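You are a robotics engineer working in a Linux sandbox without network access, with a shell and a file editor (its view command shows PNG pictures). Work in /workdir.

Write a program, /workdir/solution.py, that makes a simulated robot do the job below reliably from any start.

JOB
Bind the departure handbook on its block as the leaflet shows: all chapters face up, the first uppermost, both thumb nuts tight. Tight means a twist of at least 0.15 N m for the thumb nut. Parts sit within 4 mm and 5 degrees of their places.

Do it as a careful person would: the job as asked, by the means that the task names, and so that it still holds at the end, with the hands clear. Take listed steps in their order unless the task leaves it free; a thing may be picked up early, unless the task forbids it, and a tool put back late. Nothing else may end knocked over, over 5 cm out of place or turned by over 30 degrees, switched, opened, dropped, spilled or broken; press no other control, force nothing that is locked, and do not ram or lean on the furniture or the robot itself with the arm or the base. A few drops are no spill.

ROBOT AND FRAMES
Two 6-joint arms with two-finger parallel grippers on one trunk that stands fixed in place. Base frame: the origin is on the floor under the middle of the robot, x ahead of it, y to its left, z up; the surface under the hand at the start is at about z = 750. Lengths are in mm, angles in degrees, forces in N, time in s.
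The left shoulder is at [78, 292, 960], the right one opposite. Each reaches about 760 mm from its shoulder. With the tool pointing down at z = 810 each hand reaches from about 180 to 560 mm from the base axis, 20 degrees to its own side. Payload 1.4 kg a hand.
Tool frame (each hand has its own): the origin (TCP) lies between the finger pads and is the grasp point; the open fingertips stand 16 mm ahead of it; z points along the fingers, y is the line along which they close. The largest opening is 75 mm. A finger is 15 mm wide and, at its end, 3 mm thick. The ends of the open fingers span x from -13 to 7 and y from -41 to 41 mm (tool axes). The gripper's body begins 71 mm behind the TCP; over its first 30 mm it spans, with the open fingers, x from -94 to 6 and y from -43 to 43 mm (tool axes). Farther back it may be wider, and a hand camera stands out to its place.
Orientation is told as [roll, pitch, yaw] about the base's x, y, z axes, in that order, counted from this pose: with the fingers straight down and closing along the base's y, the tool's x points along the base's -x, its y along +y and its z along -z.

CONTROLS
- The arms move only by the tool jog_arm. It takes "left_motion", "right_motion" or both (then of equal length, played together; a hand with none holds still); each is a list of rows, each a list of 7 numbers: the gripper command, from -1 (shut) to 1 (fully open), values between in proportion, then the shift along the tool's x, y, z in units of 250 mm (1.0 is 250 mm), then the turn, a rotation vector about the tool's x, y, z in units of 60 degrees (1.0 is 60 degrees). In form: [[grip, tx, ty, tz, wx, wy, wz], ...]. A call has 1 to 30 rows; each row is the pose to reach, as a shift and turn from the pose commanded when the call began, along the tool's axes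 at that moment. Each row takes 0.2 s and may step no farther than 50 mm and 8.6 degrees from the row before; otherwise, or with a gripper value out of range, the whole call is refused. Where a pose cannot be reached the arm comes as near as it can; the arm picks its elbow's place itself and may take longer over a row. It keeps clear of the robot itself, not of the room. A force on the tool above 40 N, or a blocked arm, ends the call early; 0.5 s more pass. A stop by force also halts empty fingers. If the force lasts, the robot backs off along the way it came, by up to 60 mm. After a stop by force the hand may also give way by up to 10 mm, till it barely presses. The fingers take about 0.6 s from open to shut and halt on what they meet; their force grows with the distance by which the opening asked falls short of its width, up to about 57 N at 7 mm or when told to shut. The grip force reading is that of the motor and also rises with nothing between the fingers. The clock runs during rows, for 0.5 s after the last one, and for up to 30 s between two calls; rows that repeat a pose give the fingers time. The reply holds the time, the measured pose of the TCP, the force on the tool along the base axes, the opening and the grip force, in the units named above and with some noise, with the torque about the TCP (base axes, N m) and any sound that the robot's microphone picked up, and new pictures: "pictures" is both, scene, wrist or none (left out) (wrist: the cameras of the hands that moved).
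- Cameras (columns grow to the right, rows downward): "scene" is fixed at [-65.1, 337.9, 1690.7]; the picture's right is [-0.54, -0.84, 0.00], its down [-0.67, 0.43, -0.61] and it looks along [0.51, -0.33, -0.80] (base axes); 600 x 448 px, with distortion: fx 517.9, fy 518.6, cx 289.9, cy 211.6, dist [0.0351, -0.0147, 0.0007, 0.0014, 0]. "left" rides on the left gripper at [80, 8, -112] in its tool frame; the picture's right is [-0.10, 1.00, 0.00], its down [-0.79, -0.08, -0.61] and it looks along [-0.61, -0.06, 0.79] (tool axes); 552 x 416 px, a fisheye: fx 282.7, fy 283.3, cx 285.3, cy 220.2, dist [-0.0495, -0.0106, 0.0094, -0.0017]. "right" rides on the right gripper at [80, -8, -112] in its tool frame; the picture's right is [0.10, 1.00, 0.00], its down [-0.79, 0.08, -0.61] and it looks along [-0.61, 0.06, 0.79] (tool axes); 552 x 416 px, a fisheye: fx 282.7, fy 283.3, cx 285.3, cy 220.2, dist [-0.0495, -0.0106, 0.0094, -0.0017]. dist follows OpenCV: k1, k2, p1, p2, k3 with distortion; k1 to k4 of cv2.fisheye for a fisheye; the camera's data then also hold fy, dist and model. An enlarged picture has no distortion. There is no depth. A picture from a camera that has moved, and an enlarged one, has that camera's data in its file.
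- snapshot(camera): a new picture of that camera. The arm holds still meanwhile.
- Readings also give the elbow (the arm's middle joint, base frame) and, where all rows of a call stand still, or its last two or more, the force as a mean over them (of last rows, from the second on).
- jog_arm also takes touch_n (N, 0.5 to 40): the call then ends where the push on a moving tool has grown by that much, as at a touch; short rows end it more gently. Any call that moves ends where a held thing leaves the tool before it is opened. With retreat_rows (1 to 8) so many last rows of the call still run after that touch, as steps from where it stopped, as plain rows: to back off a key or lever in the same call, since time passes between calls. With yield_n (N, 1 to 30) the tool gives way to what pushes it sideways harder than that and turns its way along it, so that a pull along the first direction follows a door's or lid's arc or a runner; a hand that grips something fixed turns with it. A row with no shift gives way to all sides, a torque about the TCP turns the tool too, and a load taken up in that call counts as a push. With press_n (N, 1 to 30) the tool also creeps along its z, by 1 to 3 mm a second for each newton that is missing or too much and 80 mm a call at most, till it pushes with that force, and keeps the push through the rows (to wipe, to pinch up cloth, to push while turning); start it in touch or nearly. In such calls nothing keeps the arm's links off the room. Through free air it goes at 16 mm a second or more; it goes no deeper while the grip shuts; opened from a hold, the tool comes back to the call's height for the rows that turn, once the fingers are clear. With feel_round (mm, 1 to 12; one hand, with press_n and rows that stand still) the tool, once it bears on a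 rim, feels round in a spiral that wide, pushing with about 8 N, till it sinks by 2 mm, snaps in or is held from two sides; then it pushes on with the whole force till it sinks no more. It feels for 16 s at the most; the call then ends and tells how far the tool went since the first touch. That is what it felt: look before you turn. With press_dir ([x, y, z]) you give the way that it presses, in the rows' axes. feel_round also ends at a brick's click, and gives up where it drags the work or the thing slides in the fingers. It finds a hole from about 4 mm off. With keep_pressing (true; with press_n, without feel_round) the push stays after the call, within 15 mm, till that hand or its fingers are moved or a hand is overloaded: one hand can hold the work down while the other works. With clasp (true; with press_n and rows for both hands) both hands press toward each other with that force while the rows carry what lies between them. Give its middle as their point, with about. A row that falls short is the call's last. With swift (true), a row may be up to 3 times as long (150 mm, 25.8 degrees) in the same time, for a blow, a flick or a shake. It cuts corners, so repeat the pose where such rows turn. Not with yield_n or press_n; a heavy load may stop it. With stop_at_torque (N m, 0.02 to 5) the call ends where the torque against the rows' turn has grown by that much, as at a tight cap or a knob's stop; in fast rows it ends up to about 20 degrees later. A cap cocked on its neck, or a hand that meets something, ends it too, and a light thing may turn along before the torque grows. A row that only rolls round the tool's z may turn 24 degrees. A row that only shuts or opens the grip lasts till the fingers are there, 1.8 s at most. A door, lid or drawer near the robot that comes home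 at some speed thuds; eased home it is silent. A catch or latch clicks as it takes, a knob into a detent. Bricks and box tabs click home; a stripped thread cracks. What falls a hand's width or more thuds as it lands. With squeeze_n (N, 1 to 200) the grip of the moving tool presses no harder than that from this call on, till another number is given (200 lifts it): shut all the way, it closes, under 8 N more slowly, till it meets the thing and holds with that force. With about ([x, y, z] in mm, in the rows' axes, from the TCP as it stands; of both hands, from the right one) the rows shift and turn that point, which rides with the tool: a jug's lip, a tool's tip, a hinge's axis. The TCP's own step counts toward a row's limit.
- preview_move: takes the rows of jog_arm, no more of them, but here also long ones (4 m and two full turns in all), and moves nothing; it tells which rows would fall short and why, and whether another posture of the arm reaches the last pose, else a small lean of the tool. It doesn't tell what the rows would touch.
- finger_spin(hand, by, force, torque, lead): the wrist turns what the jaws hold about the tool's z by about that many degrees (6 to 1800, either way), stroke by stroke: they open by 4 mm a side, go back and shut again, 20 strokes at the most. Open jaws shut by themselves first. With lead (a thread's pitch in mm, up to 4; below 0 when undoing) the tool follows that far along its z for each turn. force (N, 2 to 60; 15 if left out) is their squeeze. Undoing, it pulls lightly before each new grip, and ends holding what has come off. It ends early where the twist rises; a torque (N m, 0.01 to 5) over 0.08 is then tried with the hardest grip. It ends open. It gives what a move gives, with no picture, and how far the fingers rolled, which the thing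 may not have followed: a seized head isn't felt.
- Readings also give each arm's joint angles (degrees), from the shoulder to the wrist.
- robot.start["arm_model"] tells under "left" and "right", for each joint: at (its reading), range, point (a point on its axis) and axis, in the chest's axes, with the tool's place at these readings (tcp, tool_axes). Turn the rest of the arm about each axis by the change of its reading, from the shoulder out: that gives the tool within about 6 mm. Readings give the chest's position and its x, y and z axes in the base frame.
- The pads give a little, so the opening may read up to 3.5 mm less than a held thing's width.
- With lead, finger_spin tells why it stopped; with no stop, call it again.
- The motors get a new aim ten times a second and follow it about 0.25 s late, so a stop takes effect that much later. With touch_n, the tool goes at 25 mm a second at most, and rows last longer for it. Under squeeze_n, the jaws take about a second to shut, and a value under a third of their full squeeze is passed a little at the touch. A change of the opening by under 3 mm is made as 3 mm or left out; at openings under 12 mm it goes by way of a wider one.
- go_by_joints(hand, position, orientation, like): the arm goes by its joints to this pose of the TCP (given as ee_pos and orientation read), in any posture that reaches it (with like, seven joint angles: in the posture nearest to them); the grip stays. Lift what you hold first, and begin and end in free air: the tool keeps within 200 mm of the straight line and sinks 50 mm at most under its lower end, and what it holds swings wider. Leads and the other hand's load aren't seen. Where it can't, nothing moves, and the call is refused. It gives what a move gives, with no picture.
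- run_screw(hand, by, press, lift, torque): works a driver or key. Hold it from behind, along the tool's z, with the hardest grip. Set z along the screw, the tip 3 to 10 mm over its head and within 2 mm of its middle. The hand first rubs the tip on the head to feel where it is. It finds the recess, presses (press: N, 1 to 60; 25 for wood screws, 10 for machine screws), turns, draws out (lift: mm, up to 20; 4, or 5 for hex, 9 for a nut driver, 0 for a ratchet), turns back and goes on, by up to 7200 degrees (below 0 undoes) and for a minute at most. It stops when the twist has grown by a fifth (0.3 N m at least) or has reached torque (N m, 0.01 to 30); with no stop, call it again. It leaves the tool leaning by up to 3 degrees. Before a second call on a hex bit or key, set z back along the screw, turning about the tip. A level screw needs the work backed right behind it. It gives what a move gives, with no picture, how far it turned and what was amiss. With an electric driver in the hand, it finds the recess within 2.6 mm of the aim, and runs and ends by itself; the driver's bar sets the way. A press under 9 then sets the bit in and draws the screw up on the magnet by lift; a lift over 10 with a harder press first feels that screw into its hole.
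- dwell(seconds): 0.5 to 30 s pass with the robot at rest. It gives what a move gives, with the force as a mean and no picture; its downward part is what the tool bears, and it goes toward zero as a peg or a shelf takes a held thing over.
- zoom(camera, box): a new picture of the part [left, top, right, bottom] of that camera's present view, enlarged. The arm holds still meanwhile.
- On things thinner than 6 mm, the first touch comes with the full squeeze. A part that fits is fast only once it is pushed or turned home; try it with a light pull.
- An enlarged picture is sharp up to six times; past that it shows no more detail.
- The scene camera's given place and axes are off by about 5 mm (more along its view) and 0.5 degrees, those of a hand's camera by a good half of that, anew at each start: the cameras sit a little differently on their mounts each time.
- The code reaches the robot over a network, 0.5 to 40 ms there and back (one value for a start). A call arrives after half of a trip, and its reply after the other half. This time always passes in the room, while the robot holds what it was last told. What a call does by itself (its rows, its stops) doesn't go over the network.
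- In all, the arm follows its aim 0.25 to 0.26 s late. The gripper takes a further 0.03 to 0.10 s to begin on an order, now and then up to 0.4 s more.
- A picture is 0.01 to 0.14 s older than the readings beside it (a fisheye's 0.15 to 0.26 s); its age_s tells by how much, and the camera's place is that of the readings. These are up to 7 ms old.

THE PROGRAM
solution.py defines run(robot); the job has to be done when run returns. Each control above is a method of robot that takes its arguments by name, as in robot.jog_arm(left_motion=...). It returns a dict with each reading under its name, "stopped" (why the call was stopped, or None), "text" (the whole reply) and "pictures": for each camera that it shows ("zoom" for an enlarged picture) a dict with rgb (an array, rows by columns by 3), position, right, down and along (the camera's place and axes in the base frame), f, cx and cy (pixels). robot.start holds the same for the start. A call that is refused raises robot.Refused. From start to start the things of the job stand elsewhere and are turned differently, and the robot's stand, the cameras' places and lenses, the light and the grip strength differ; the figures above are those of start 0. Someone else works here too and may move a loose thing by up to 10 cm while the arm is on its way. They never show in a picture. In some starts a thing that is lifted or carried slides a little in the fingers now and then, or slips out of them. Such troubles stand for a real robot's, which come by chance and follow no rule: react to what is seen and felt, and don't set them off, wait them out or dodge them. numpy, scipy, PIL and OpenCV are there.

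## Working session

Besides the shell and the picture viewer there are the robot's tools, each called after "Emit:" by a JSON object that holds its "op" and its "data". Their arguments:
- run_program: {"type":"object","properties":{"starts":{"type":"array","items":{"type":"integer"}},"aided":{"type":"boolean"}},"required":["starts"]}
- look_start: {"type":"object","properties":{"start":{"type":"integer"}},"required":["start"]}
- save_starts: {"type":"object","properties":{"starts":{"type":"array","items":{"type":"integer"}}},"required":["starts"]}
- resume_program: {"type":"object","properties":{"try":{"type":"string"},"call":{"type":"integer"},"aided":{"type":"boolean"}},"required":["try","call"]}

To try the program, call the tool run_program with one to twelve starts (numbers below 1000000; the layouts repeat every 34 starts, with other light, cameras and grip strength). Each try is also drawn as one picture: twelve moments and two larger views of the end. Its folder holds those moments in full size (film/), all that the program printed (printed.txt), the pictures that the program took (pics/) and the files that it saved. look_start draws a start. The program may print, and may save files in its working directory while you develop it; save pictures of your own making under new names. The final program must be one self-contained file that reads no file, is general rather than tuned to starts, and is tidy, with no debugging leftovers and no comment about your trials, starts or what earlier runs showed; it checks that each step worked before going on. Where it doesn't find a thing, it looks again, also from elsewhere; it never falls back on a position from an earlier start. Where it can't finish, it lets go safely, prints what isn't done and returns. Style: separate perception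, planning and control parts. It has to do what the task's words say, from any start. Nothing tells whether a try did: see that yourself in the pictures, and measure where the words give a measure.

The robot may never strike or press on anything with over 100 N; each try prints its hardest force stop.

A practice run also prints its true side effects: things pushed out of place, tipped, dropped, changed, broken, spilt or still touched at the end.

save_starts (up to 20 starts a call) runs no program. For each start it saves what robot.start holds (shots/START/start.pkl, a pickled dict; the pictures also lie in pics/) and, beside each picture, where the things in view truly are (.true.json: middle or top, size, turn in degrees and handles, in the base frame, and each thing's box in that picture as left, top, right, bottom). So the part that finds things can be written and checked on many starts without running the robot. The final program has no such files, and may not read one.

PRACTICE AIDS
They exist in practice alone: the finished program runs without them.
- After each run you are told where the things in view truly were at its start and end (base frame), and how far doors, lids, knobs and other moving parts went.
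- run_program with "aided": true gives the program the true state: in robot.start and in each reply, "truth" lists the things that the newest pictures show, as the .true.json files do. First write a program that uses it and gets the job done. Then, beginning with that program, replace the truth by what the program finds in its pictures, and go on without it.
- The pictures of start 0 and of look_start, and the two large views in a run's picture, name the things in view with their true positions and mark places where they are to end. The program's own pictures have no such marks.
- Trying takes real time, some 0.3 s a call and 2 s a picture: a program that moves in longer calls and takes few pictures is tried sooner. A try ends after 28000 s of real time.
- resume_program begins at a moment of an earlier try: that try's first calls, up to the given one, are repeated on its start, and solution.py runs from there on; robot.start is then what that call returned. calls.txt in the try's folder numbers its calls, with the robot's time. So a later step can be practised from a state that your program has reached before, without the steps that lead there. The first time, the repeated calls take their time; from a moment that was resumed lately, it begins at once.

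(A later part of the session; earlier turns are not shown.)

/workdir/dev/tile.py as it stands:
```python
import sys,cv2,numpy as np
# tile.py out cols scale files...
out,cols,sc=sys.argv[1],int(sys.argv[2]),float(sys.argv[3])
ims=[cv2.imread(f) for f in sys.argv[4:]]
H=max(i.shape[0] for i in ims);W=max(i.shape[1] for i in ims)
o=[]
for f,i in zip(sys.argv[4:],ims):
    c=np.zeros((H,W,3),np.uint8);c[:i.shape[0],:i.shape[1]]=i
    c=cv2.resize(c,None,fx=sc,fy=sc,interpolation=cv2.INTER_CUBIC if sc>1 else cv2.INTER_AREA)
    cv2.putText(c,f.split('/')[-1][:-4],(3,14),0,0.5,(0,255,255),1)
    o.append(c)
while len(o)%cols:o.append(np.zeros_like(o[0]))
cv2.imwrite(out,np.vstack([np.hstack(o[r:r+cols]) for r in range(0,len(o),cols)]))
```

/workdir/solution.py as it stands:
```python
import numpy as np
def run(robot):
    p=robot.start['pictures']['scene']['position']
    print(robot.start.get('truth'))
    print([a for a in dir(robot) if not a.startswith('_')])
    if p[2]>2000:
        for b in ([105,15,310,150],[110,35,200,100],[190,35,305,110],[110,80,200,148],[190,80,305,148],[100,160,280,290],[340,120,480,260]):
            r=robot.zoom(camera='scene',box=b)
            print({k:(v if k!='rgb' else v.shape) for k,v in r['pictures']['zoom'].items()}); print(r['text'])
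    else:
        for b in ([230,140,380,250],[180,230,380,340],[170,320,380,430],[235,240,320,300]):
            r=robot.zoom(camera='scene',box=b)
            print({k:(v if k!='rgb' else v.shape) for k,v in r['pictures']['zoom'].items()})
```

View /workdir/out/a.png

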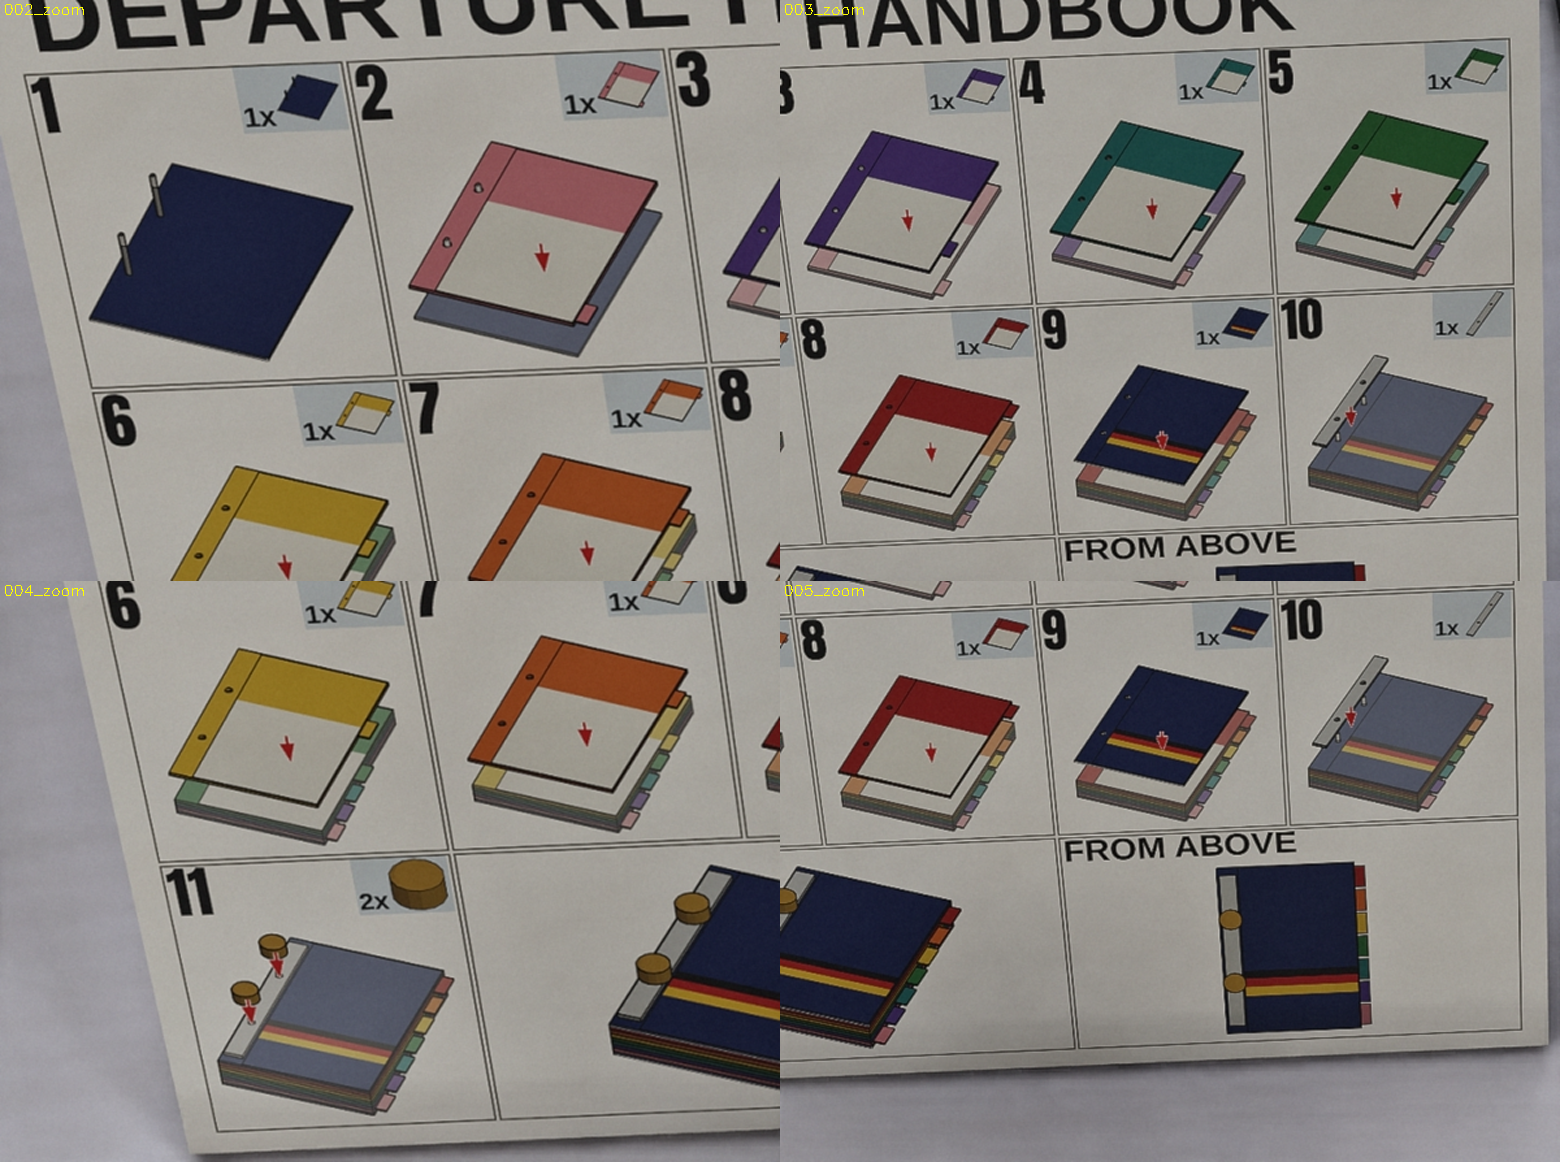

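View /workdir/out/b.png

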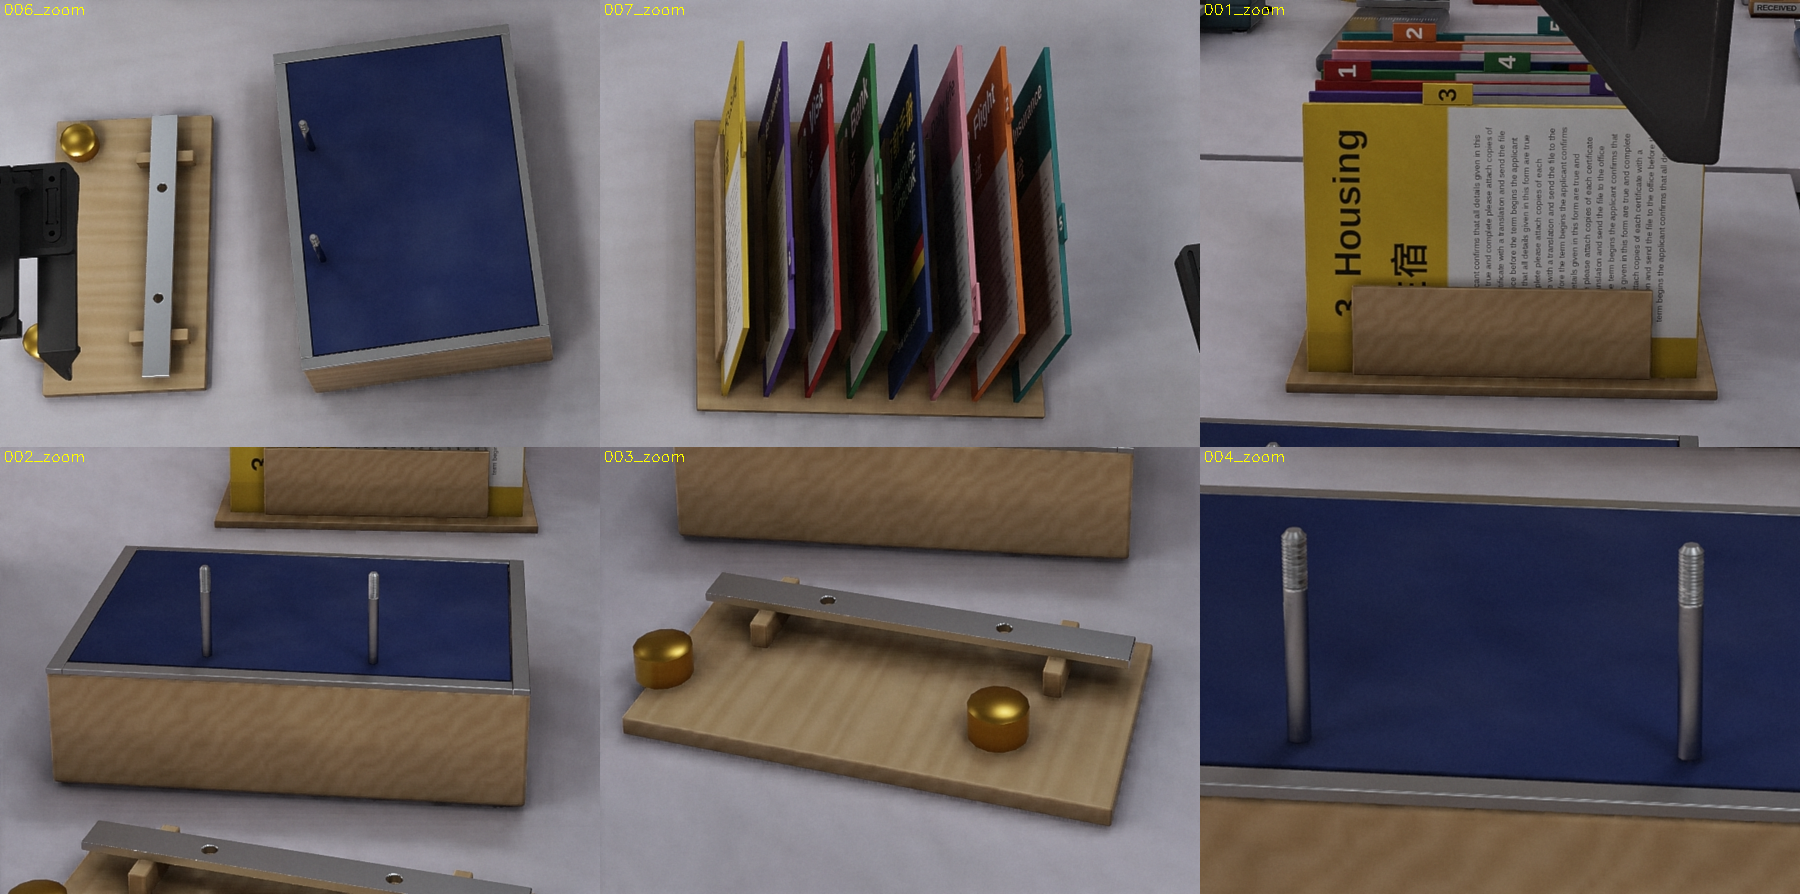

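```bash
cd /workdir
cat > dev/kin.py <<'E'
import numpy as np
from scipy.spatial.transform import Rotation as Rot
R0=np.diag([-1.,1,-1])
def rv(v): return Rot.from_rotvec(np.radians(v)).as_matrix()
def rpy2R(o): return Rot.from_euler('xyz',o,degrees=True).as_matrix()@R0
def R2rpy(R): return Rot.from_matrix(R@R0).as_euler('xyz',degrees=True)
def logR(R): return np.degrees(Rot.from_matrix(R).as_rotvec())
class Kin:
    J=[0,1,3,4,5,6]
    def __init__(s,start,hand):
        m=start['arm_model'][hand]; C=np.array(start['chest axes']).T; c=np.array(start['chest position'])
        s.at=np.array(m['at'])[s.J]; s.rng=np.array(m['range'])[s.J]
        s.pt=np.array(m['point'])[s.J]@C.T+c; s.ax=np.array(m['axis'])[s.J]@C.T
        s.ax/=np.linalg.norm(s.ax,axis=1)[:,None]
        s.tcp=C@np.array(m['tcp'])+c; s.R=Rot.from_matrix(C@np.array(m['tool_axes']).T).as_matrix()
    def fk(s,q,full=False):
        R=np.eye(3);t=np.zeros(3);P=[];A=[]
        Rs=Rot.from_rotvec(s.ax*np.radians(q-s.at)[:,None]).as_matrix()
        for i in range(6):
            P.append(R@s.pt[i]+t);A.append(R@s.ax[i])
            t=t+R@(s.pt[i]-Rs[i]@s.pt[i]);R=R@Rs[i]
        p=R@s.tcp+t;R=R@s.R
        if full: return p,R,np.array(P),np.array(A)
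        return p,R
    def jac(s,q):
        p,R,P,A=s.fk(q,True)
        return p,R,np.vstack([np.radians(np.cross(A,p-P)).T,A.T])
    def ik(s,p,R,q0,n=60):
        q=np.array(q0,float);W=np.array([1,1,1,3,3,3.])
        for _ in range(n):
            pp,RR,J=s.jac(q);e=np.r_[p-pp,logR(R@RR.T)]*W
            if np.abs(e).max()<1e-3:break
            J=J*W[:,None];d=np.linalg.solve(J.T@J+0.02*np.eye(6),J.T@e)
            d*=min(1,15/np.abs(d).max());q=np.clip(q+d,s.rng[:,0],s.rng[:,1])
        return q,np.linalg.norm(e)
E
cat > dev/reach.py <<'E'
import pickle,sys;sys.path.insert(0,'dev')
from kin import *
np.set_printoptions(precision=0,suppress=True,linewidth=200)
s=pickle.load(open('shots/0/start.pkl','rb'));K=Kin(s,'right')
for a in (0,20,30,40):
    print('tilt',a)
    Rp=rv([0,-a,0])@R0
    for (x,y,yaw) in [(374,-199,0),(522,-294,10),(494,-354,-3),(416,-352,-13),(493,-249,19),(486,-146,9),(499,-251,-11)]:
        print('  pick',x,y,yaw,*[(lambda r:f'{r[0]} {r[1]:.0f}')(K.ik(np.array([x,y,z]),rv([0,0,yaw])@Rp,K.at)) for z in (895,1070)])
    Rq=rv([90,0,0])@Rp
    for (x,y) in [(408,70),(458,70),(408,270),(458,270),(508,220),(508,120)]:
        print('  place',x,y,*[(lambda r:f'{r[0]} {r[1]:.0f}')(K.ik(np.array([x,y-64,z]),Rq,[20,60,80,-30,50,90])) for z in (820,900)])
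for i in range(34):
    s=pickle.load(open(f'shots/{i}/start.pkl','rb'));print(i,np.array(s['left_ee_pos']),np.array(s['right_ee_pos']),s['pictures']['left']['f'],s['pictures']['left']['rgb'].shape,(rpy2R(s['left_orientation']).T@(s['pictures']['left']['position']-s['left_ee_pos'])),rpy2R(s['left_orientation']).T@s['pictures']['left']['along']*100)
E
python3 dev/reach.py
```

```text
tilt 0
  pick 374 -199 0 [16. 24. 95. 61. 90. 16.] 0 [16. 39. 18. 88. 90. 16.] 181
  pick 522 -294 10 [ 2. 68. 18. 88. 90. -8.] 31 [ 2. 43. 27. 84. 90. -9.] 93
  pick 494 -354 -3 [-7. 53. 48. 80. 90. -4.] 0 [-7. 42. 27. 84. 90. -4.] 106
  pick 416 -352 -13 [-9. 31. 84. 65. 90.  4.] 0 [-9. 39. 23. 88. 90.  4.] 178
  pick 493 -249 19 [  8.  52.  49.  79.  90. -11.] 0 [  8.  54.   2.  88.  90. -11.] 116
  pick 486 -146 9 [19. 60. 35. 86. 90. 10.] 0 [19. 53.  7. 88. 90. 10.] 98
  pick 499 -251 -11 [ 5. 54. 46. 80. 90. 16.] 0 [ 5. 54.  2. 88. 90. 16.] 114
  place 408 70 [ 20.  68. 108. -86.  20.  90.] 0 [ 20.  51. 115. -77.  20.  90.] 0
  place 458 70 [ 18.  72.  94. -76.  18.  90.] 0 [ 18.  57. 101. -68.  18.  90.] 0
  place 408 270 [ 41.  79.  74. -63.  41.  90.] 0 [ 41.  65.  81. -56.  41.  90.] 0
  place 458 270 [ 38.  87.  54. -51.  38.  90.] 0 [ 38.  73.  64. -47.  38.  90.] 0
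  place 508 220 [ 30.  91.  45. -46.  30.  90.] 0 [ 30.  76.  57. -43.  30.  90.] 0
  place 508 120 [ 21.  80.  70. -60.  21.  90.] 0 [ 21.  67.  78. -55.  21.  90.] 0
tilt 20
  pick 374 -199 0 [ 19.   7. 116.  37.  96.  18.] 0 [19.  8. 75. 78. 96. 18.] 0
  pick 522 -294 10 [ 0. 35. 77. 48. 87. -9.] 0 [ 0. 46. 18. 86. 87. -9.] 67
  pick 494 -354 -3 [-7. 30. 86. 44. 89. -4.] 0 [-7. 43. 21. 88. 89. -4.] 39
  pick 416 -352 -13 [ -8.  13. 109.  38.  92.   5.] 0 [-8. 14. 67. 78. 92.  5.] 0
  pick 493 -249 19 [  6.  29.  87.  44.  86. -12.] 0 [  6.  43.  22.  88.  86. -12.] 40
  pick 486 -146 9 [20. 33. 81. 46. 94. 11.] 0 [20. 43. 23. 88. 94. 11.] 62
  pick 499 -251 -11 [ 7. 31. 84. 46. 96. 17.] 0 [ 7. 48. 12. 88. 96. 17.] 42
  place 408 70 [ 22.  65. 124. -88.  42.  90.] 42 [ 22.  47. 130. -87.  42.  90.] 0
  place 458 70 [ 19.  67. 111. -88.  39.  90.] 0 [ 19.  50. 118. -78.  39.  90.] 0
  place 408 270 [ 45.  73.  91. -74.  65.  90.] 0 [ 45.  58.  98. -66.  65.  90.] 0
  place 458 270 [ 41.  77.  78. -65.  61.  90.] 0 [ 41.  63.  85. -59.  61.  90.] 0
  place 508 220 [ 33.  79.  74. -63.  53.  90.] 0 [ 33.  65.  82. -57.  53.  90.] 0
  place 508 120 [ 23.  72.  92. -74.  43.  90.] 0 [ 23.  58.  99. -66.  43.  90.] 0
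tilt 30
  pick 374 -199 0 [ 21.  -0. 127.  25. 100.  18.] 0 [ 21.  -2.  88.  66. 100.  18.] 0
  pick 522 -294 10 [-0. 27. 93. 30. 85. -9.] 0 [-0. 31. 46. 74. 85. -9.] 0
  pick 494 -354 -3 [ -8.  21. 101.  28.  88.  -4.] 0 [-8. 23. 58. 69. 88. -4.] 0
  pick 416 -352 -13 [ -8.   6. 121.  24.  93.   5.] 0 [-8.  4. 82. 64. 93.  5.] 0
  pick 493 -249 19 [  5.  21. 101.  28.  83. -12.] 0 [  5.  23.  58.  70.  83. -12.] 0
  pick 486 -146 9 [21. 25. 96. 30. 96. 10.] 0 [21. 28. 50. 72. 96. 10.] 0
  pick 499 -251 -11 [ 8. 23. 98. 30. 99. 17.] 0 [ 8. 25. 54. 72. 99. 17.] 0
  place 408 70 [ 25.  64. 131. -88.  55.  90.] 75 [ 25.  45. 137. -88.  55.  90.] 16
  place 458 70 [ 22.  66. 118. -88.  52.  90.] 24 [ 22.  48. 125. -83.  52.  90.] 0
  place 408 270 [ 48.  71.  97. -77.  78.  90.] 0 [ 48.  56. 103. -69.  78.  90.] 0
  place 458 270 [ 44.  75.  85. -70.  74.  90.] 0 [ 44.  61.  92. -63.  74.  90.] 0
  place 508 220 [ 36.  76.  83. -68.  66.  90.] 0 [ 36.  61.  90. -61.  66.  90.] 0
  place 508 120 [ 25.  70. 100. -80.  55.  90.] 0 [ 25.  55. 106. -71.  55.  90.] 0
tilt 40
  pick 374 -199 0 [ 23.  -6. 137.  12. 104.  18.] 0 [ 23. -10.  99.  53. 104.  18.] 0
  pick 522 -294 10 [ -1.  20. 107.  13.  83.  -8.] 0 [-1. 18. 69. 53. 83. -8.] 0
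  pick 494 -354 -3 [ -8.  15. 114.  11.  87.  -4.] 0 [-8. 12. 78. 51. 87. -4.] 0
  pick 416 -352 -13 [ -7.  -1. 132.   9.  94.   4.] 0 [-7. -6. 96. 50. 94.  4.] 0
  pick 493 -249 19 [  4.  15. 113.  12.  81. -11.] 0 [  4.  12.  77.  52.  81. -11.] 0
  pick 486 -146 9 [ 22.  19. 109.  13.  98.  10.] 0 [22. 16. 72. 53. 98. 10.] 0
  pick 499 -251 -11 [ 10.  17. 111.  14. 103.  16.] 0 [ 10.  14.  74.  54. 103.  16.] 0
  place 408 70 [ 29.  64. 138. -88.  69.  90.] 113 [ 29.  44. 142. -88.  69.  90.] 38
  place 458 70 [ 25.  65. 124. -88.  65.  90.] 51 [ 25.  46. 131. -87.  65.  90.] 0
  place 408 270 [ 52.  70. 100. -80.  92.  90.] 0 [ 52.  55. 107. -71.  92.  90.] 0
  place 458 270 [ 47.  73.  89. -73.  87.  90.] 0 [ 47.  59.  96. -65.  87.  90.] 0
  place 508 220 [ 39.  74.  88. -72.  79.  90.] 0 [ 39.  59.  95. -64.  79.  90.] 0
  place 508 120 [ 28.  68. 106. -84.  68.  90.] 0 [ 28.  52. 112. -75.  68.  90.] 0
0 [ 277.  191. 1020.] [ 286. -424. 1018.] 282.7 (416, 552, 3) [  80.    7. -113.] [-61.  -6.  79.]
1 [ 249.  476. 1019.] [ 276. -448. 1018.] 282.7 (416, 552, 3) [  80.    7. -112.] [-61.  -6.  79.]
2 [ 294.  155. 1022.] [ 272. -450. 1017.] 282.7 (416, 552, 3) [  79.    7. -113.] [-61.  -6.  79.]
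3 [ 255.   90. 1022.] [ 233. -490. 1022.] 282.7 (416, 552, 3) [  79.    7. -112.] [-61.  -6.  79.]
4 [ 304.  143. 1020.] [ 259. -470. 1018.] 282.7 (416, 552, 3) [  79.    7. -113.] [-61.  -6.  79.]
5 [ 254.   96. 1022.] [ 273. -450. 1019.] 282.7 (416, 552, 3) [  80.    7. -113.] [-61.  -6.  79.]
6 [ 307.  296. 1018.] [ 224. -510. 1023.] 282.7 (416, 552, 3) [  80.    7. -113.] [-61.  -6.  79.]
7 [ 252.  105. 1022.] [ 256. -469. 1017.] 282.7 (416, 552, 3) [  80.    7. -113.] [-61.  -6.  79.]
8 [ 307.  301. 1018.] [ 208. -509. 1019.] 282.7 (416, 552, 3) [  79.    7. -113.] [-61.  -6.  79.]
9 [ 257.   93. 1021.] [ 250. -475. 1018.] 282.7 (416, 552, 3) [  79.    7. -113.] [-61.  -6.  79.]
10 [ 309.  295. 1019.] [ 222. -506. 1022.] 282.7 (416, 552, 3) [  80.    7. -113.] [-61.  -6.  79.]
11 [ 307.  306. 1017.] [ 214. -513. 1019.] 282.7 (416, 552, 3) [  79.    7. -113.] [-61.  -6.  79.]
12 [ 299.  156. 1022.] [ 277. -438. 1018.] 282.7 (416, 552, 3) [  79.    7. -113.] [-61.  -6.  79.]
13 [ 267.   71. 1022.] [ 241. -487. 1018.] 282.7 (416, 552, 3) [  79.    7. -113.] [-61.  -6.  79.]
14 [ 251.  103. 1023.] [ 270. -454. 1018.] 282.7 (416, 552, 3) [  80.    7. -113.] [-61.  -6.  79.]
15 [ 308.  300. 1017.] [ 217. -512. 1018.] 282.7 (416, 552, 3) [  80.    7. -113.] [-61.  -6.  79.]
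16 [ 254.  113. 1022.] [ 258. -464. 1018.] 282.7 (416, 552, 3) [  77.    7. -110.] [-61.  -6.  79.]
17 [ 314.  243. 1020.] [ 286. -425. 1017.] 282.7 (416, 552, 3) [  79.    7. -113.] [-61.  -6.  79.]
18 [ 254.  105. 1021.] [ 264. -467. 1018.] 282.7 (416, 552, 3) [  80.    7. -113.] [-61.  -6.  79.]
19 [ 257.   82. 1022.] [ 239. -488. 1018.] 282.7 (416, 552, 3) [  80.    7. -113.] [-61.  -6.  79.]
20 [ 285.  172. 1021.] [ 307. -302.  881.] 282.7 (416, 552, 3) [  79.    7. -113.] [-61.  -6.  79.]
21 [ 249.  477. 1018.] [ 273. -445. 1020.] 282.7 (416, 552, 3) [  79.    7. -113.] [-61.  -6.  79.]
22 [ 259.   81. 1023.] [ 261. -472. 1018.] 282.7 (416, 552, 3) [  80.    7. -113.] [-61.  -6.  79.]
23 [ 250.  118. 1022.] [ 257. -466. 1020.] 282.7 (416, 552, 3) [  80.    7. -113.] [-61.  -6.  79.]
24 [ 254.   88. 1021.] [ 242. -488. 1017.] 282.7 (416, 552, 3) [  79.    7. -113.] [-61.  -6.  79.]
25 [ 264.   57. 1023.] [ 242. -486. 1022.] 282.7 (416, 552, 3) [  80.    7. -113.] [-61.  -6.  79.]
26 [ 247.  481. 1019.] [ 274. -439. 1018.] 282.7 (416, 552, 3) [  80.    7. -113.] [-61.  -6.  79.]
27 [ 309.  295. 1017.] [ 231. -496. 1019.] 282.7 (416, 552, 3) [  79.    7. -113.] [-61.  -6.  79.]
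28 [ 307.  296. 1018.] [ 237. -492. 1019.] 282.7 (416, 552, 3) [  79.    7. -113.] [-61.  -6.  79.]
29 [ 248.  110. 1023.] [ 266. -472. 1023.] 282.7 (416, 552, 3) [  80.    7. -113.] [-61.  -6.  79.]
30 [ 232.  490. 1019.] [ 283. -427. 1018.] 282.7 (416, 552, 3) [  80.    7. -113.] [-61.  -6.  79.]
31 [ 249.  113. 1021.] [ 269. -449. 1018.] 282.7 (416, 552, 3) [  80.    7. -113.] [-61.  -6.  79.]
32 [ 301.  143. 1021.] [ 259. -464. 1018.] 282.7 (416, 552, 3) [  80.    7. -113.] [-61.  -6.  79.]
33 [ 279.  442. 1017.] [ 246. -485. 1018.] 282.7 (416, 552, 3) [  80.    7. -113.] [-61.  -6.  79.]
```

```bash
cd /workdir; cat > dev/base.py <<'E'
import pickle
np.set_printoptions(precision=1,suppress=True,linewidth=200)
LOG=[]
class Arm:
    def __init__(s,robot,hand):
        s.robot,s.h=robot,hand; s.read(robot.start); s.cp,s.cR=s.p.copy(),s.R.copy(); s.g=1.0
        s.K=Kin(robot.start,hand)
    def read(s,r):
        h=s.h; s.r=r; s.p=np.array(r[h+'_ee_pos']); s.R=rpy2R(r[h+'_orientation']); s.q=np.array(r[h+'_joint angles'])[Kin.J]
        s.F=np.array(r[h+'_wrist_force']); s.w=r[h+'_grip_width']
    def row(s,p,R,g=None):
        return [s.g if g is None else g,*(s.cR.T@(p-s.cp)/250),*(logR(s.cR.T@R)/60)]
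    def play(s,poses,**kw):
        for i in range(0,len(poses),30):
            ch=poses[i:i+30]
            r=s.robot.jog_arm(**{s.h+'_motion':[[float(v) for v in s.row(*c)] for c in ch]},**kw)
            s.cp,s.cR=np.array(ch[-1][0],float),ch[-1][1]; s.read(r)
            LOG.append((s.h,ch,{k:v for k,v in r.items() if k!='pictures'}))
            if r['stopped']: print('STOP',r['stopped']); break
        return r
    def move(s,p=None,R=None,v=30,w=7,**kw):
        p=s.cp if p is None else np.array(p,float);R=s.cR if R is None else R
        d=logR(R@s.cR.T);n=int(max(1,np.ceil(np.linalg.norm(p-s.cp)/v),np.ceil(np.linalg.norm(d)/w)))
        return s.play([(s.cp+(p-s.cp)*k/n,rv(d*k/n)@s.cR) for k in range(1,n+1)],**kw)
    def show(s,t=''):
        qc=s.K.ik(s.cp,s.cR,s.q)[0];qm=s.K.ik(s.p,s.R,s.q)[0]
        print(t,s.h,'t',s.r['time_s'],'cmd',s.cp,'err',s.p-s.cp,logR(s.R@s.cR.T),'dq',np.array2string(qm-qc,precision=2),'F',s.F,'w',s.w)
E
cat > dev/e1.py <<'E'
def run(robot):
    L,Rr=Arm(robot,'left'),Arm(robot,'right')
    T={t['name']:t for t in robot.start['truth']}
    b=np.array(T['binding block']['centre']);so=np.array(T['chapter sorter']['centre'])
    print(robot.preview_move(left_motion=[[1,0,0,0.1,0,0,0]]))
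    print(robot.preview_move(left_motion=[[1,-2,0,0.1,0,0,0]]))
    r=L.move([b[0]+20,b[1]+62,950],rv([0,0,0])@R0,pictures='wrist');print(r['text'],r.keys());L.show()
    r=robot.zoom(camera='left',box=[200,40,384,178]);print(r['text'],{k:v for k,v in r['pictures']['zoom'].items() if k!='rgb'},r.keys())
    for ax in range(3):
        for d in [1]*8+[-1]*12:
            e=np.zeros(3);e[ax]=d*1.5
            L.move(L.cp+e);L.show()
    r=robot.dwell(seconds=3);L.read(r);L.show('dwell')
    r=Rr.move([so[0]-60,so[1],1000],rv([0,-15,0])@R0,pictures='both');Rr.show()
    r=Rr.move([so[0],so[1],960],rv([0,-15,0])@R0,pictures='wrist');Rr.show()
    Rr.g=-0.4;r=Rr.move(pictures='wrist');Rr.show()
    r=robot.zoom(camera='right',box=[220,150,350,250])
    pickle.dump(LOG,open('log.pkl','wb'))
E
cat dev/kin.py dev/base.py dev/e1.py > solution.py
```

```text
(no output)
```

Emit:
{"op": "run_program", "data": {"starts": [10], "aided": true}}

```text
start 10: the program ran to its end; ended at 54 s after 69 calls; force stops 0; side effects: none; picture: runs/004_start10/film.png
truly, at the start (base frame, mm): daily life chapter middle [445.0, -386.0, 835.0], turned 122.0 degrees; enrolment chapter middle [465.0, -268.0, 835.0], turned 111.0 degrees; insurance chapter middle [435.0, -445.0, 835.0], turned 97.0 degrees; bank chapter middle [455.0, -327.0, 835.0], turned 80.0 degrees; housing chapter middle [470.0, -238.0, 835.0], turned 64.0 degrees; flight chapter middle [440.0, -416.0, 835.0], turned 50.0 degrees; visa chapter middle [460.0, -297.0, 835.0], turned 39.0 degrees; front cover middle [450.0, -356.0, 830.0], turned 80.0 degrees; clamping strip middle [460.0, 245.0, 772.0], turned -96.0 degrees; thumb nut middle [546.0, 297.0, 765.0], turned 21.0 degrees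; thumb nut middle [403.0, 330.0, 765.0], turned -24.0 degrees; fastener board middle [463.0, 269.0, 760.0], turned -96.0 degrees; back cover middle [458.0, 69.0, 835.0], turned -90.0 degrees; binding block middle [458.0, 70.0, 782.0], turned -90.0 degrees; chapter sorter middle [452.0, -342.0, 778.0], turned -100.0 degrees
truly, at the end (base frame, mm): daily life chapter middle [445.0, -386.0, 835.0], turned 122.0 degrees; enrolment chapter middle [465.0, -268.0, 835.0], turned 111.0 degrees; insurance chapter middle [435.0, -445.0, 835.0], turned 97.0 degrees; bank chapter middle [455.0, -327.0, 835.0], turned 80.0 degrees; housing chapter middle [470.0, -238.0, 835.0], turned 64.0 degrees; flight chapter middle [440.0, -416.0, 835.0], turned 50.0 degrees; visa chapter middle [460.0, -297.0, 835.0], turned 39.0 degrees; front cover middle [450.0, -356.0, 830.0], turned 80.0 degrees; clamping strip middle [460.0, 245.0, 772.0], turned -96.0 degrees; thumb nut middle [546.0, 297.0, 765.0], turned 21.0 degrees; thumb nut middle [403.0, 330.0, 765.0], turned -24.0 degrees; back cover middle [458.0, 69.0, 835.0], turned -90.0 degrees; chapter sorter middle [452.0, -342.0, 778.0], turned -100.0 degrees; binding block middle [458.0, 70.0, 782.0], turned -90.0 degrees; fastener board middle [463.0, 269.0, 760.0], turned -96.0 degrees; leaflet middle [764.0, 56.0, 883.0], turned -95.0 degrees
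472. 126. 962.] err [-35.   32.1   3.2] [-1.5 -0.3 -0.8] dq [ -2.67 -16.23  29.97  -1.9   -1.31  -3.55] F [-5.6  2.6 -4.7] w 75.0
 left t 37.9 cmd [472.  126.  960.5] err [-35.   32.1   4.6] [-1.5 -0.4 -0.8] dq [ -2.66 -16.54  30.21  -2.1   -1.28  -3.53] F [-3.8  2.4 -3.4] w 75.0
 left t 38.6 cmd [472. 126. 959.] err [-34.9  32.    6.1] [-1.5 -0.4 -0.8] dq [ -2.65 -16.42  29.59  -2.07  -1.28  -3.52] F [-0.6  0.9 -1.9] w 75.0
 left t 39.3 cmd [472.  126.  957.5] err [-34.9  32.    7.5] [-1.5 -0.4 -0.8] dq [ -2.65 -16.08  28.51  -2.09  -1.29  -3.53] F [ 1.1  0.6 -0.3] w 75.0
 left t 40.0 cmd [472. 126. 956.] err [-34.9  32.    8.9] [-1.5 -0.4 -0.8] dq [ -2.65 -15.73  27.47  -2.12  -1.28  -3.53] F [5.3 0.3 1.4] w 75.0
 left t 40.7 cmd [472.  126.  954.5] err [-34.9  32.   10.4] [-1.5 -0.4 -0.8] dq [ -2.65 -15.37  26.51  -2.12  -1.28  -3.54] F [ 7.  -0.6  3.1] w 75.0
 left t 41.5 cmd [472. 126. 953.] err [-36.5  32.4  10.1] [-1.4  0.  -0.8] dq [ -2.64 -15.24  26.52  -2.26  -1.31  -3.54] F [ 8.3 -0.7  3.6] w 75.0
 left t 42.2 cmd [472.  126.  951.5] err [-37.2  32.8  10.7] [-1.3  0.2 -0.8] dq [ -2.65 -16.14  28.2   -2.29  -1.27  -3.54] F [ 8.3 -1.8  3.5] w 75.0
 left t 42.9 cmd [472. 126. 950.] err [-38.   32.3  11.6] [-1.2  0.4 -0.7] dq [ -2.56 -15.87  27.51  -2.21  -1.24  -3.33] F [ 7.2 -1.2  2.9] w 75.0
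 left t 43.6 cmd [472.  126.  948.5] err [-37.9  32.4  11.5] [-1.2  0.4 -0.7] dq [ -2.57 -18.42  32.56  -2.62  -1.24  -3.35] F [ 7.2 -1.8  3.7] w 75.0
 left t 44.4 cmd [472. 126. 947.] err [-38.5  32.3  10.4] [-1.1  0.5 -0.7] dq [ -2.51 -20.04  35.98  -3.21  -1.18  -3.29] F [ 7.9 -1.8  3.3] w 75.0
 left t 45.1 cmd [472.  126.  945.5] err [-37.3  31.6  11.3] [-1.2  0.3 -0.7] dq [ -2.49 -17.68  31.2   -3.45  -1.21  -3.25] F [ 6.4 -1.6  4. ] w 75.0
 left t 45.8 cmd [472. 126. 944.] err [-37.8  31.9  11.4] [-1.2  0.4 -0.7] dq [ -2.52 -23.76  42.58  -3.78  -1.25  -3.25] F [ 7.4 -1.5  2.6] w 75.0
dwell left t 49.3 cmd [472. 126. 944.] err [-37.8  31.8  11. ] [-1.2  0.4 -0.7] dq [ -2.51 -23.77  42.68  -3.88  -1.25  -3.24] F [ 7.6 -2.4  4. ] w 75.0
 right t 51.4 cmd [ 392. -342. 1000.] err [-10.1  -0.2   0. ] [0.2 1.6 1.4] dq [-0.23 -0.67  0.68  1.66 -0.38 -1.64] F [-6.9  0.3 -4.2] w 75.0
 right t 52.6 cmd [ 452. -342.  960.] err [-11.2  -1.2   1. ] [0.5 1.4 0.8] dq [-0.49 -1.12  1.24  1.37 -0.63 -1.2 ] F [-8.3 -0.5 -3.8] w 75.0
 right t 53.7 cmd [ 452. -342.  960.] err [-8.2 -0.5  2.8] [0.4 0.9 0.8] dq [-0.33 -0.95  0.63  1.3  -0.55 -1.02] F [-9.4  0.1 -2.8] w 22.3
```

```bash
cd /workdir; head -34 runs/004_start10/printed.txt | cut -c1-700; ls runs/004_start10 runs/004_start10/pics; head -5 runs/004_start10/calls.txt | cut -c1-300; cd runs/004_start10/pics; python3 /workdir/dev/tile.py /workdir/out/a.png 3 1 $(ls *.png | grep -v ^000 | grep -v scene)
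```

```text
{'stopped': None, 'text': 'every row is in reach', 'every row is in reach': '', 'truth': [{'name': 'daily life chapter', 'centre': [445.0, -386.0, 835.0], 'size': [159.0, 210.0, 4.0], 'yaw': 122.0, 'tilt': 90, 'foot_top_z': [756.0, 915.0]}, {'name': 'enrolment chapter', 'centre': [465.0, -268.0, 835.0], 'size': [159.0, 210.0, 4.0], 'yaw': 111.0, 'tilt': 90, 'foot_top_z': [756.0, 915.0]}, {'name': 'insurance chapter', 'centre': [435.0, -445.0, 835.0], 'size': [159.0, 210.0, 4.0], 'yaw': 97.0, 'tilt': 90, 'foot_top_z': [756.0, 915.0]}, {'name': 'bank chapter', 'centre': [455.0, -327.0, 835.0], 'size': [159.0, 210.0, 4.0], 'yaw': 80.0, 'tilt': 90, 'foot_top_z': [756.0, 915.0]}, {'name': 'housin
{'stopped': None, 'text': 'left hand would fall short: row 1 (row 1: joint 4 at its end (1 is at the shoulder); short by 409.0 mm and 0.0 degrees; no clear posture reaches the last pose from here)', 'left hand would fall short': 'row 1 (row 1: joint 4 at its end (1 is at the shoulder); short by 409.0 mm and 0.0 degrees; no clear posture reaches the last pose from here)', 'truth': [{'name': 'daily life chapter', 'centre': [445.0, -386.0, 835.0], 'size': [159.0, 210.0, 4.0], 'yaw': 122.0, 'tilt': 90, 'foot_top_z': [756.0, 915.0]}, {'name': 'enrolment chapter', 'centre': [465.0, -268.0, 835.0], 'size': [159.0, 210.0, 4.0], 'yaw': 111.0, 'tilt': 90, 'foot_top_z': [756.0, 915.0]}, {'name': 'insur
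time_s: 2.1
left_ee_pos: [447.7, 162.1, 966.3]
left_orientation: [-1.8, -1.5, -1.1]
left_wrist_force: [-11.0, 4.7, -5.5]
left_moment: [-0.14, -0.1, -0.11]
left_grip_width: 75.0
left_gripper_force: 0.1
left_joint angles: [17.3, 42.6, 0.0, 49.0, 86.4, 88.7, 16.2]
left_elbow: [250.1, 241.1, 1153.9]
left hand out of reach, approached as far as the arm can: row 8 (row 8: joint 4 at its end (1 is at the shoulder); short by 19.0 mm and 0.0 degrees)
right_ee_pos: [222.7, -506.0, 1021.7]
right_orientation: [-0.7, -0.9, -1.0]
right_wrist_force: [0.7, -0.7, 0.6]
right_moment: [-0.05, -0.02, 0.03]
right_grip_width: 75.0
right_gripper_force: 0.0
right_joint angles: [-45.1, 4.0, 0.0, 90.8, 84.1, 89.9, -44.1]
right_elbow: [86.9, -327.1, 1223.0]
left joints allow a turn about the tool's z of: [140.0, -100.0]
chest position: [0.1, 0.0, 960.0]
chest axes: [[1.0, 0.0, 0.0], [0.0, 1.0, 0.0], [0.0, 0.0, 1.0]] dict_keys(['stopped', 'text', 'time_s', 'left_ee_pos', 'left_orientation', 'left_wrist_force', 'left_moment', 'left_grip_width', 'left_gripper_force', 'left_joint angles', 'left_elbow', 'left hand out of reach, approached as far as the arm can', 'right_ee_pos', 'right_orientation', 'right_wrist_force', 'right_moment', 'right_grip_width', 'right_gripper_force', 'right_joint angles', 'right_elbow', "left joints allow a turn about the tool's z of", 'chest position', 'chest axes', 'truth', 'pictures'])
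 left t 2.1 cmd [478. 132. 950.] err [-30.3  30.1  16.3] [-1.8 -1.5 -1.1] dq [ -2.63 -15.98  26.37  -1.59  -1.29  -3.8 ] F [-11.    4.7  -5.5] w 75.0
2.36 times; it has an f, cx and cy of its own {'position': array([ 365.4,  174.5, 1077.1]), 'right': array([ 0.1,  1. , -0. ]), 'down': array([ 0.8, -0.1,  0.6]), 'along': array([ 0.6, -0.1, -0.8]), 'f': 668.5, 'cx': 253.4, 'cy': 597.7, 'age_s': 0.197} dict_keys(['stopped', 'text', '2.36 times; it has an f, cx and cy of its own', 'truth', 'pictures'])
 left t 2.9 cmd [479.5 132.  950. ] err [-32.9  30.4  16.7] [-1.7 -1.3 -1. ] dq [ -2.56 -17.01  28.46  -1.35  -1.24  -3.63] F [-11.9   4.2  -5.3] w 75.0
 left t 3.6 cmd [481. 132. 950.] err [-33.   30.1  18. ] [-1.8 -1.5 -1. ] dq [ -2.53 -17.31  28.86  -1.02  -1.28  -3.61] F [-13.5   4.8  -4.6] w 75.0
 left t 4.4 cmd [482.5 132.  950. ] err [-32.8  29.6  16.4] [-1.8 -1.5 -1. ] dq [ -2.47 -17.07  28.85  -1.01  -1.27  -3.56] F [-12.9   4.8  -4.5] w 75.0
 left t 5.1 cmd [484. 132. 950.] err [-32.8  29.4  16.6] [-1.8 -1.6 -1. ] dq [ -2.44 -16.61  27.84  -0.72  -1.25  -3.53] F [-13.9   3.8  -4.7] w 75.0
 left t 5.8 cmd [485.5 132.  950. ] err [-34.3  29.7  16.5] [-1.9 -1.6 -0.8] dq [ -2.46 -17.25  29.15  -0.86  -1.33  -3.36] F [-9.4  2.4 -3. ] w 75.0
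 left t 6.5 cmd [487. 132. 950.] err [-35.8  29.7  16.5] [-1.9 -1.6 -0.8] dq [ -2.4  -17.62  29.89  -0.75  -1.33  -3.32] F [-8.1  2.3 -2.7] w 75.0
 left t 7.3 cmd [488.5 132.  950. ] err [-36.8  29.7  15.9] [-1.8 -1.5 -0.8] dq [ -2.34 -17.44  29.74  -0.24  -1.26  -3.26] F [-12.5   4.2  -5.3] w 75.0
 left t 8.0 cmd [490. 132. 950.] err [-38.4  29.7  15.7] [-1.8 -1.5 -0.8] dq [ -2.27 -17.55  29.91   0.03  -1.25  -3.21] F [-4.6  2.2 -2.2] w 75.0
 left t 8.7 cmd [488.5 132.  950. ] err [-37.   29.6  15.7] [-1.8 -1.5 -0.8] dq [ -2.32 -17.54  29.95  -0.35  -1.26  -3.24] F [-2.2  1.2 -0.9] w 75.0
runs/004_start10:
calls.txt
film
film.png
log.pkl
pics
printed.txt
solution.py

runs/004_start10/pics:
000_left.json
000_left.png
000_right.json
000_right.png
000_scene.json
000_scene.png
003_left.json
003_left.png
004_zoom.json
004_zoom.png
075_right.json
075_right.png
075_scene.json
075_scene.png
076_right.json
076_right.png
077_right.json
077_right.png
078_zoom.json
078_zoom.png
1 0.1 s preview_move
2 0.1 s preview_move
3 2.1 s jog_arm
4 2.2 s zoom
5 2.9 s jog_arm
```

View /workdir/out/a.png

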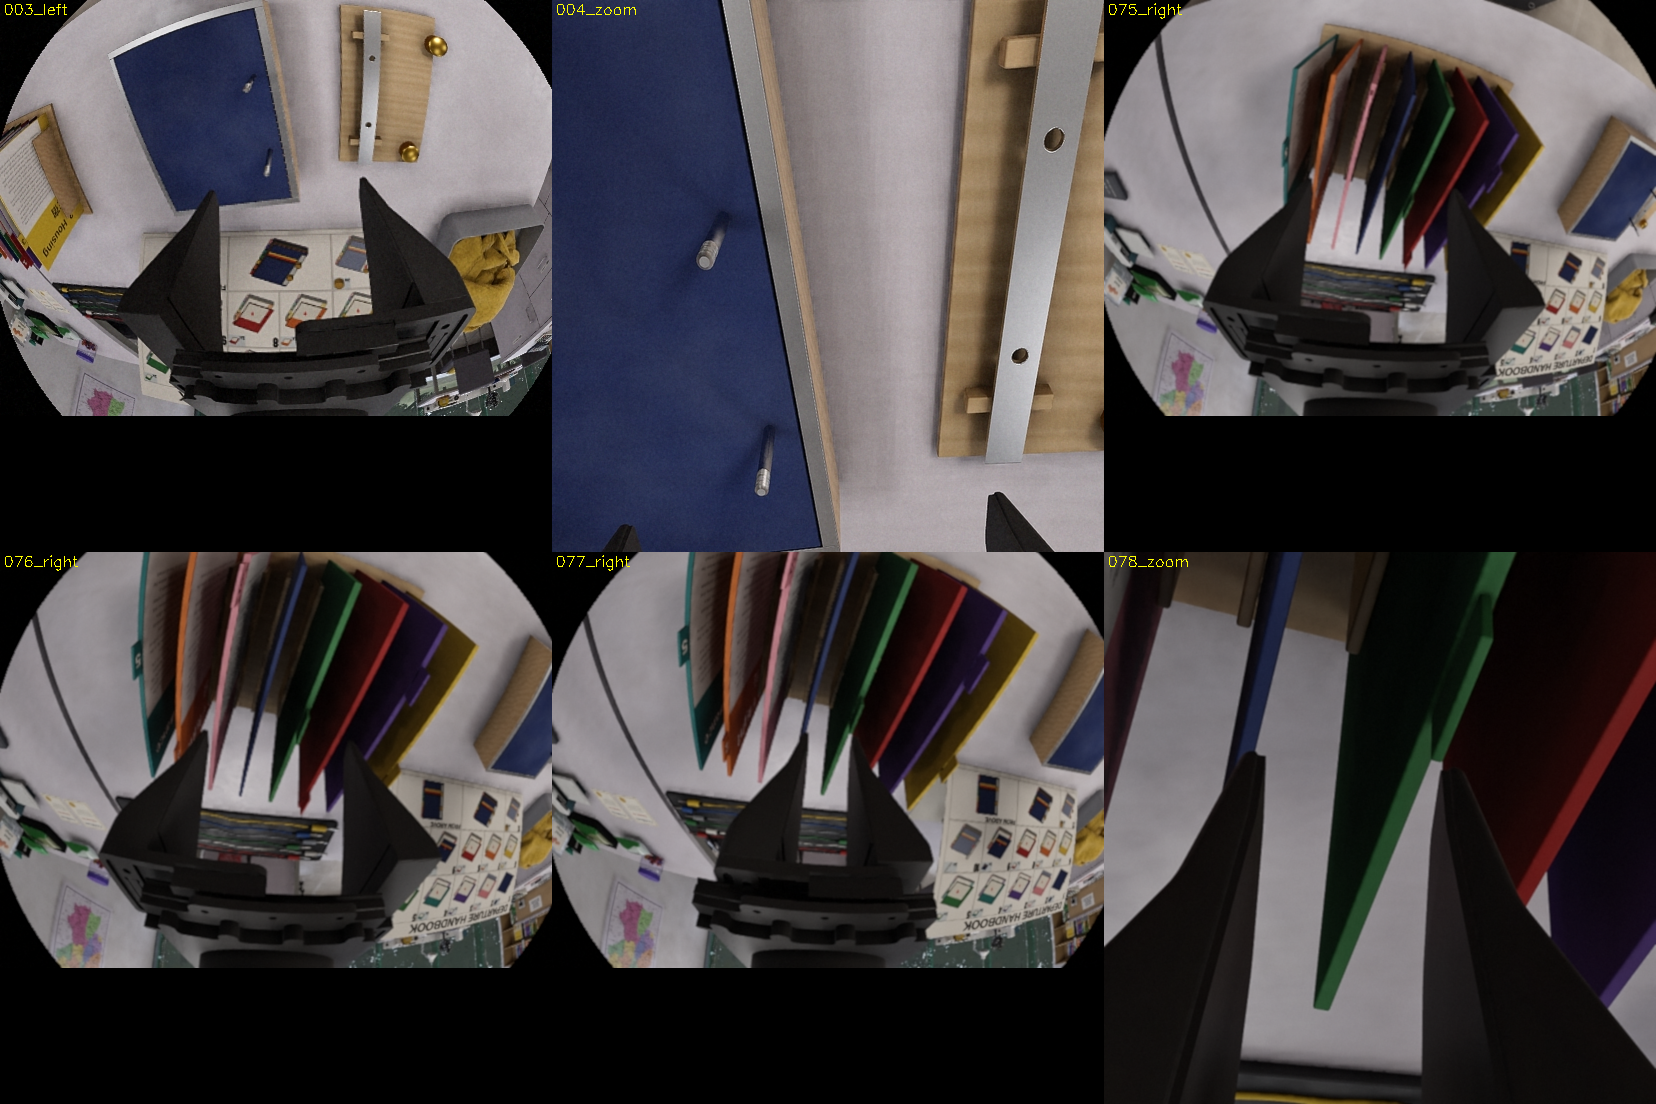

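```bash
cd /workdir; cat > dev/e2.py <<'E'
def run(robot):
    L,Rr=Arm(robot,'left'),Arm(robot,'right')
    T={t['name']:t for t in robot.start['truth']}
    b=np.array(T['binding block']['centre']);so=np.array(T['chapter sorter']['centre'])
    r=robot.go_by_joints(hand='left',position=[b[0],b[1]+200,900],orientation=[0,0,0]);print(r['text'][-300:])
    L.read(r);L.cp=np.array([b[0],b[1]+200,900]);L.cR=R0;L.show()
    Rr.move([400,-250,1060],rv([0,-40,0])@R0);Rr.show()
    Rr.move([b[0],b[1]-64,1060],rv([90,0,0])@R0);Rr.show()
    Rr.move([b[0],b[1]-64,900],rv([90,0,0])@R0,pictures='both');Rr.show()
    out={}
    for A in (L,Rr):
        q=A.K.ik(A.cp,A.cR,A.q)[0];rec=[]
        for d in [1]*16+[-1]*28+[0]*3+[1]*28+[0]*3:
            q=q+0.12*d
            A.play([A.K.fk(q)]);rec.append(np.r_[q,A.K.ik(A.p,A.R,A.q)[0],A.q,A.F,A.r[A.h+'_moment']])
        out[A.h]=np.array(rec)
    pickle.dump(out,open('log.pkl','wb'))
E
cat dev/kin.py dev/base.py dev/e2.py > solution.py
```

```text
(no output)
```

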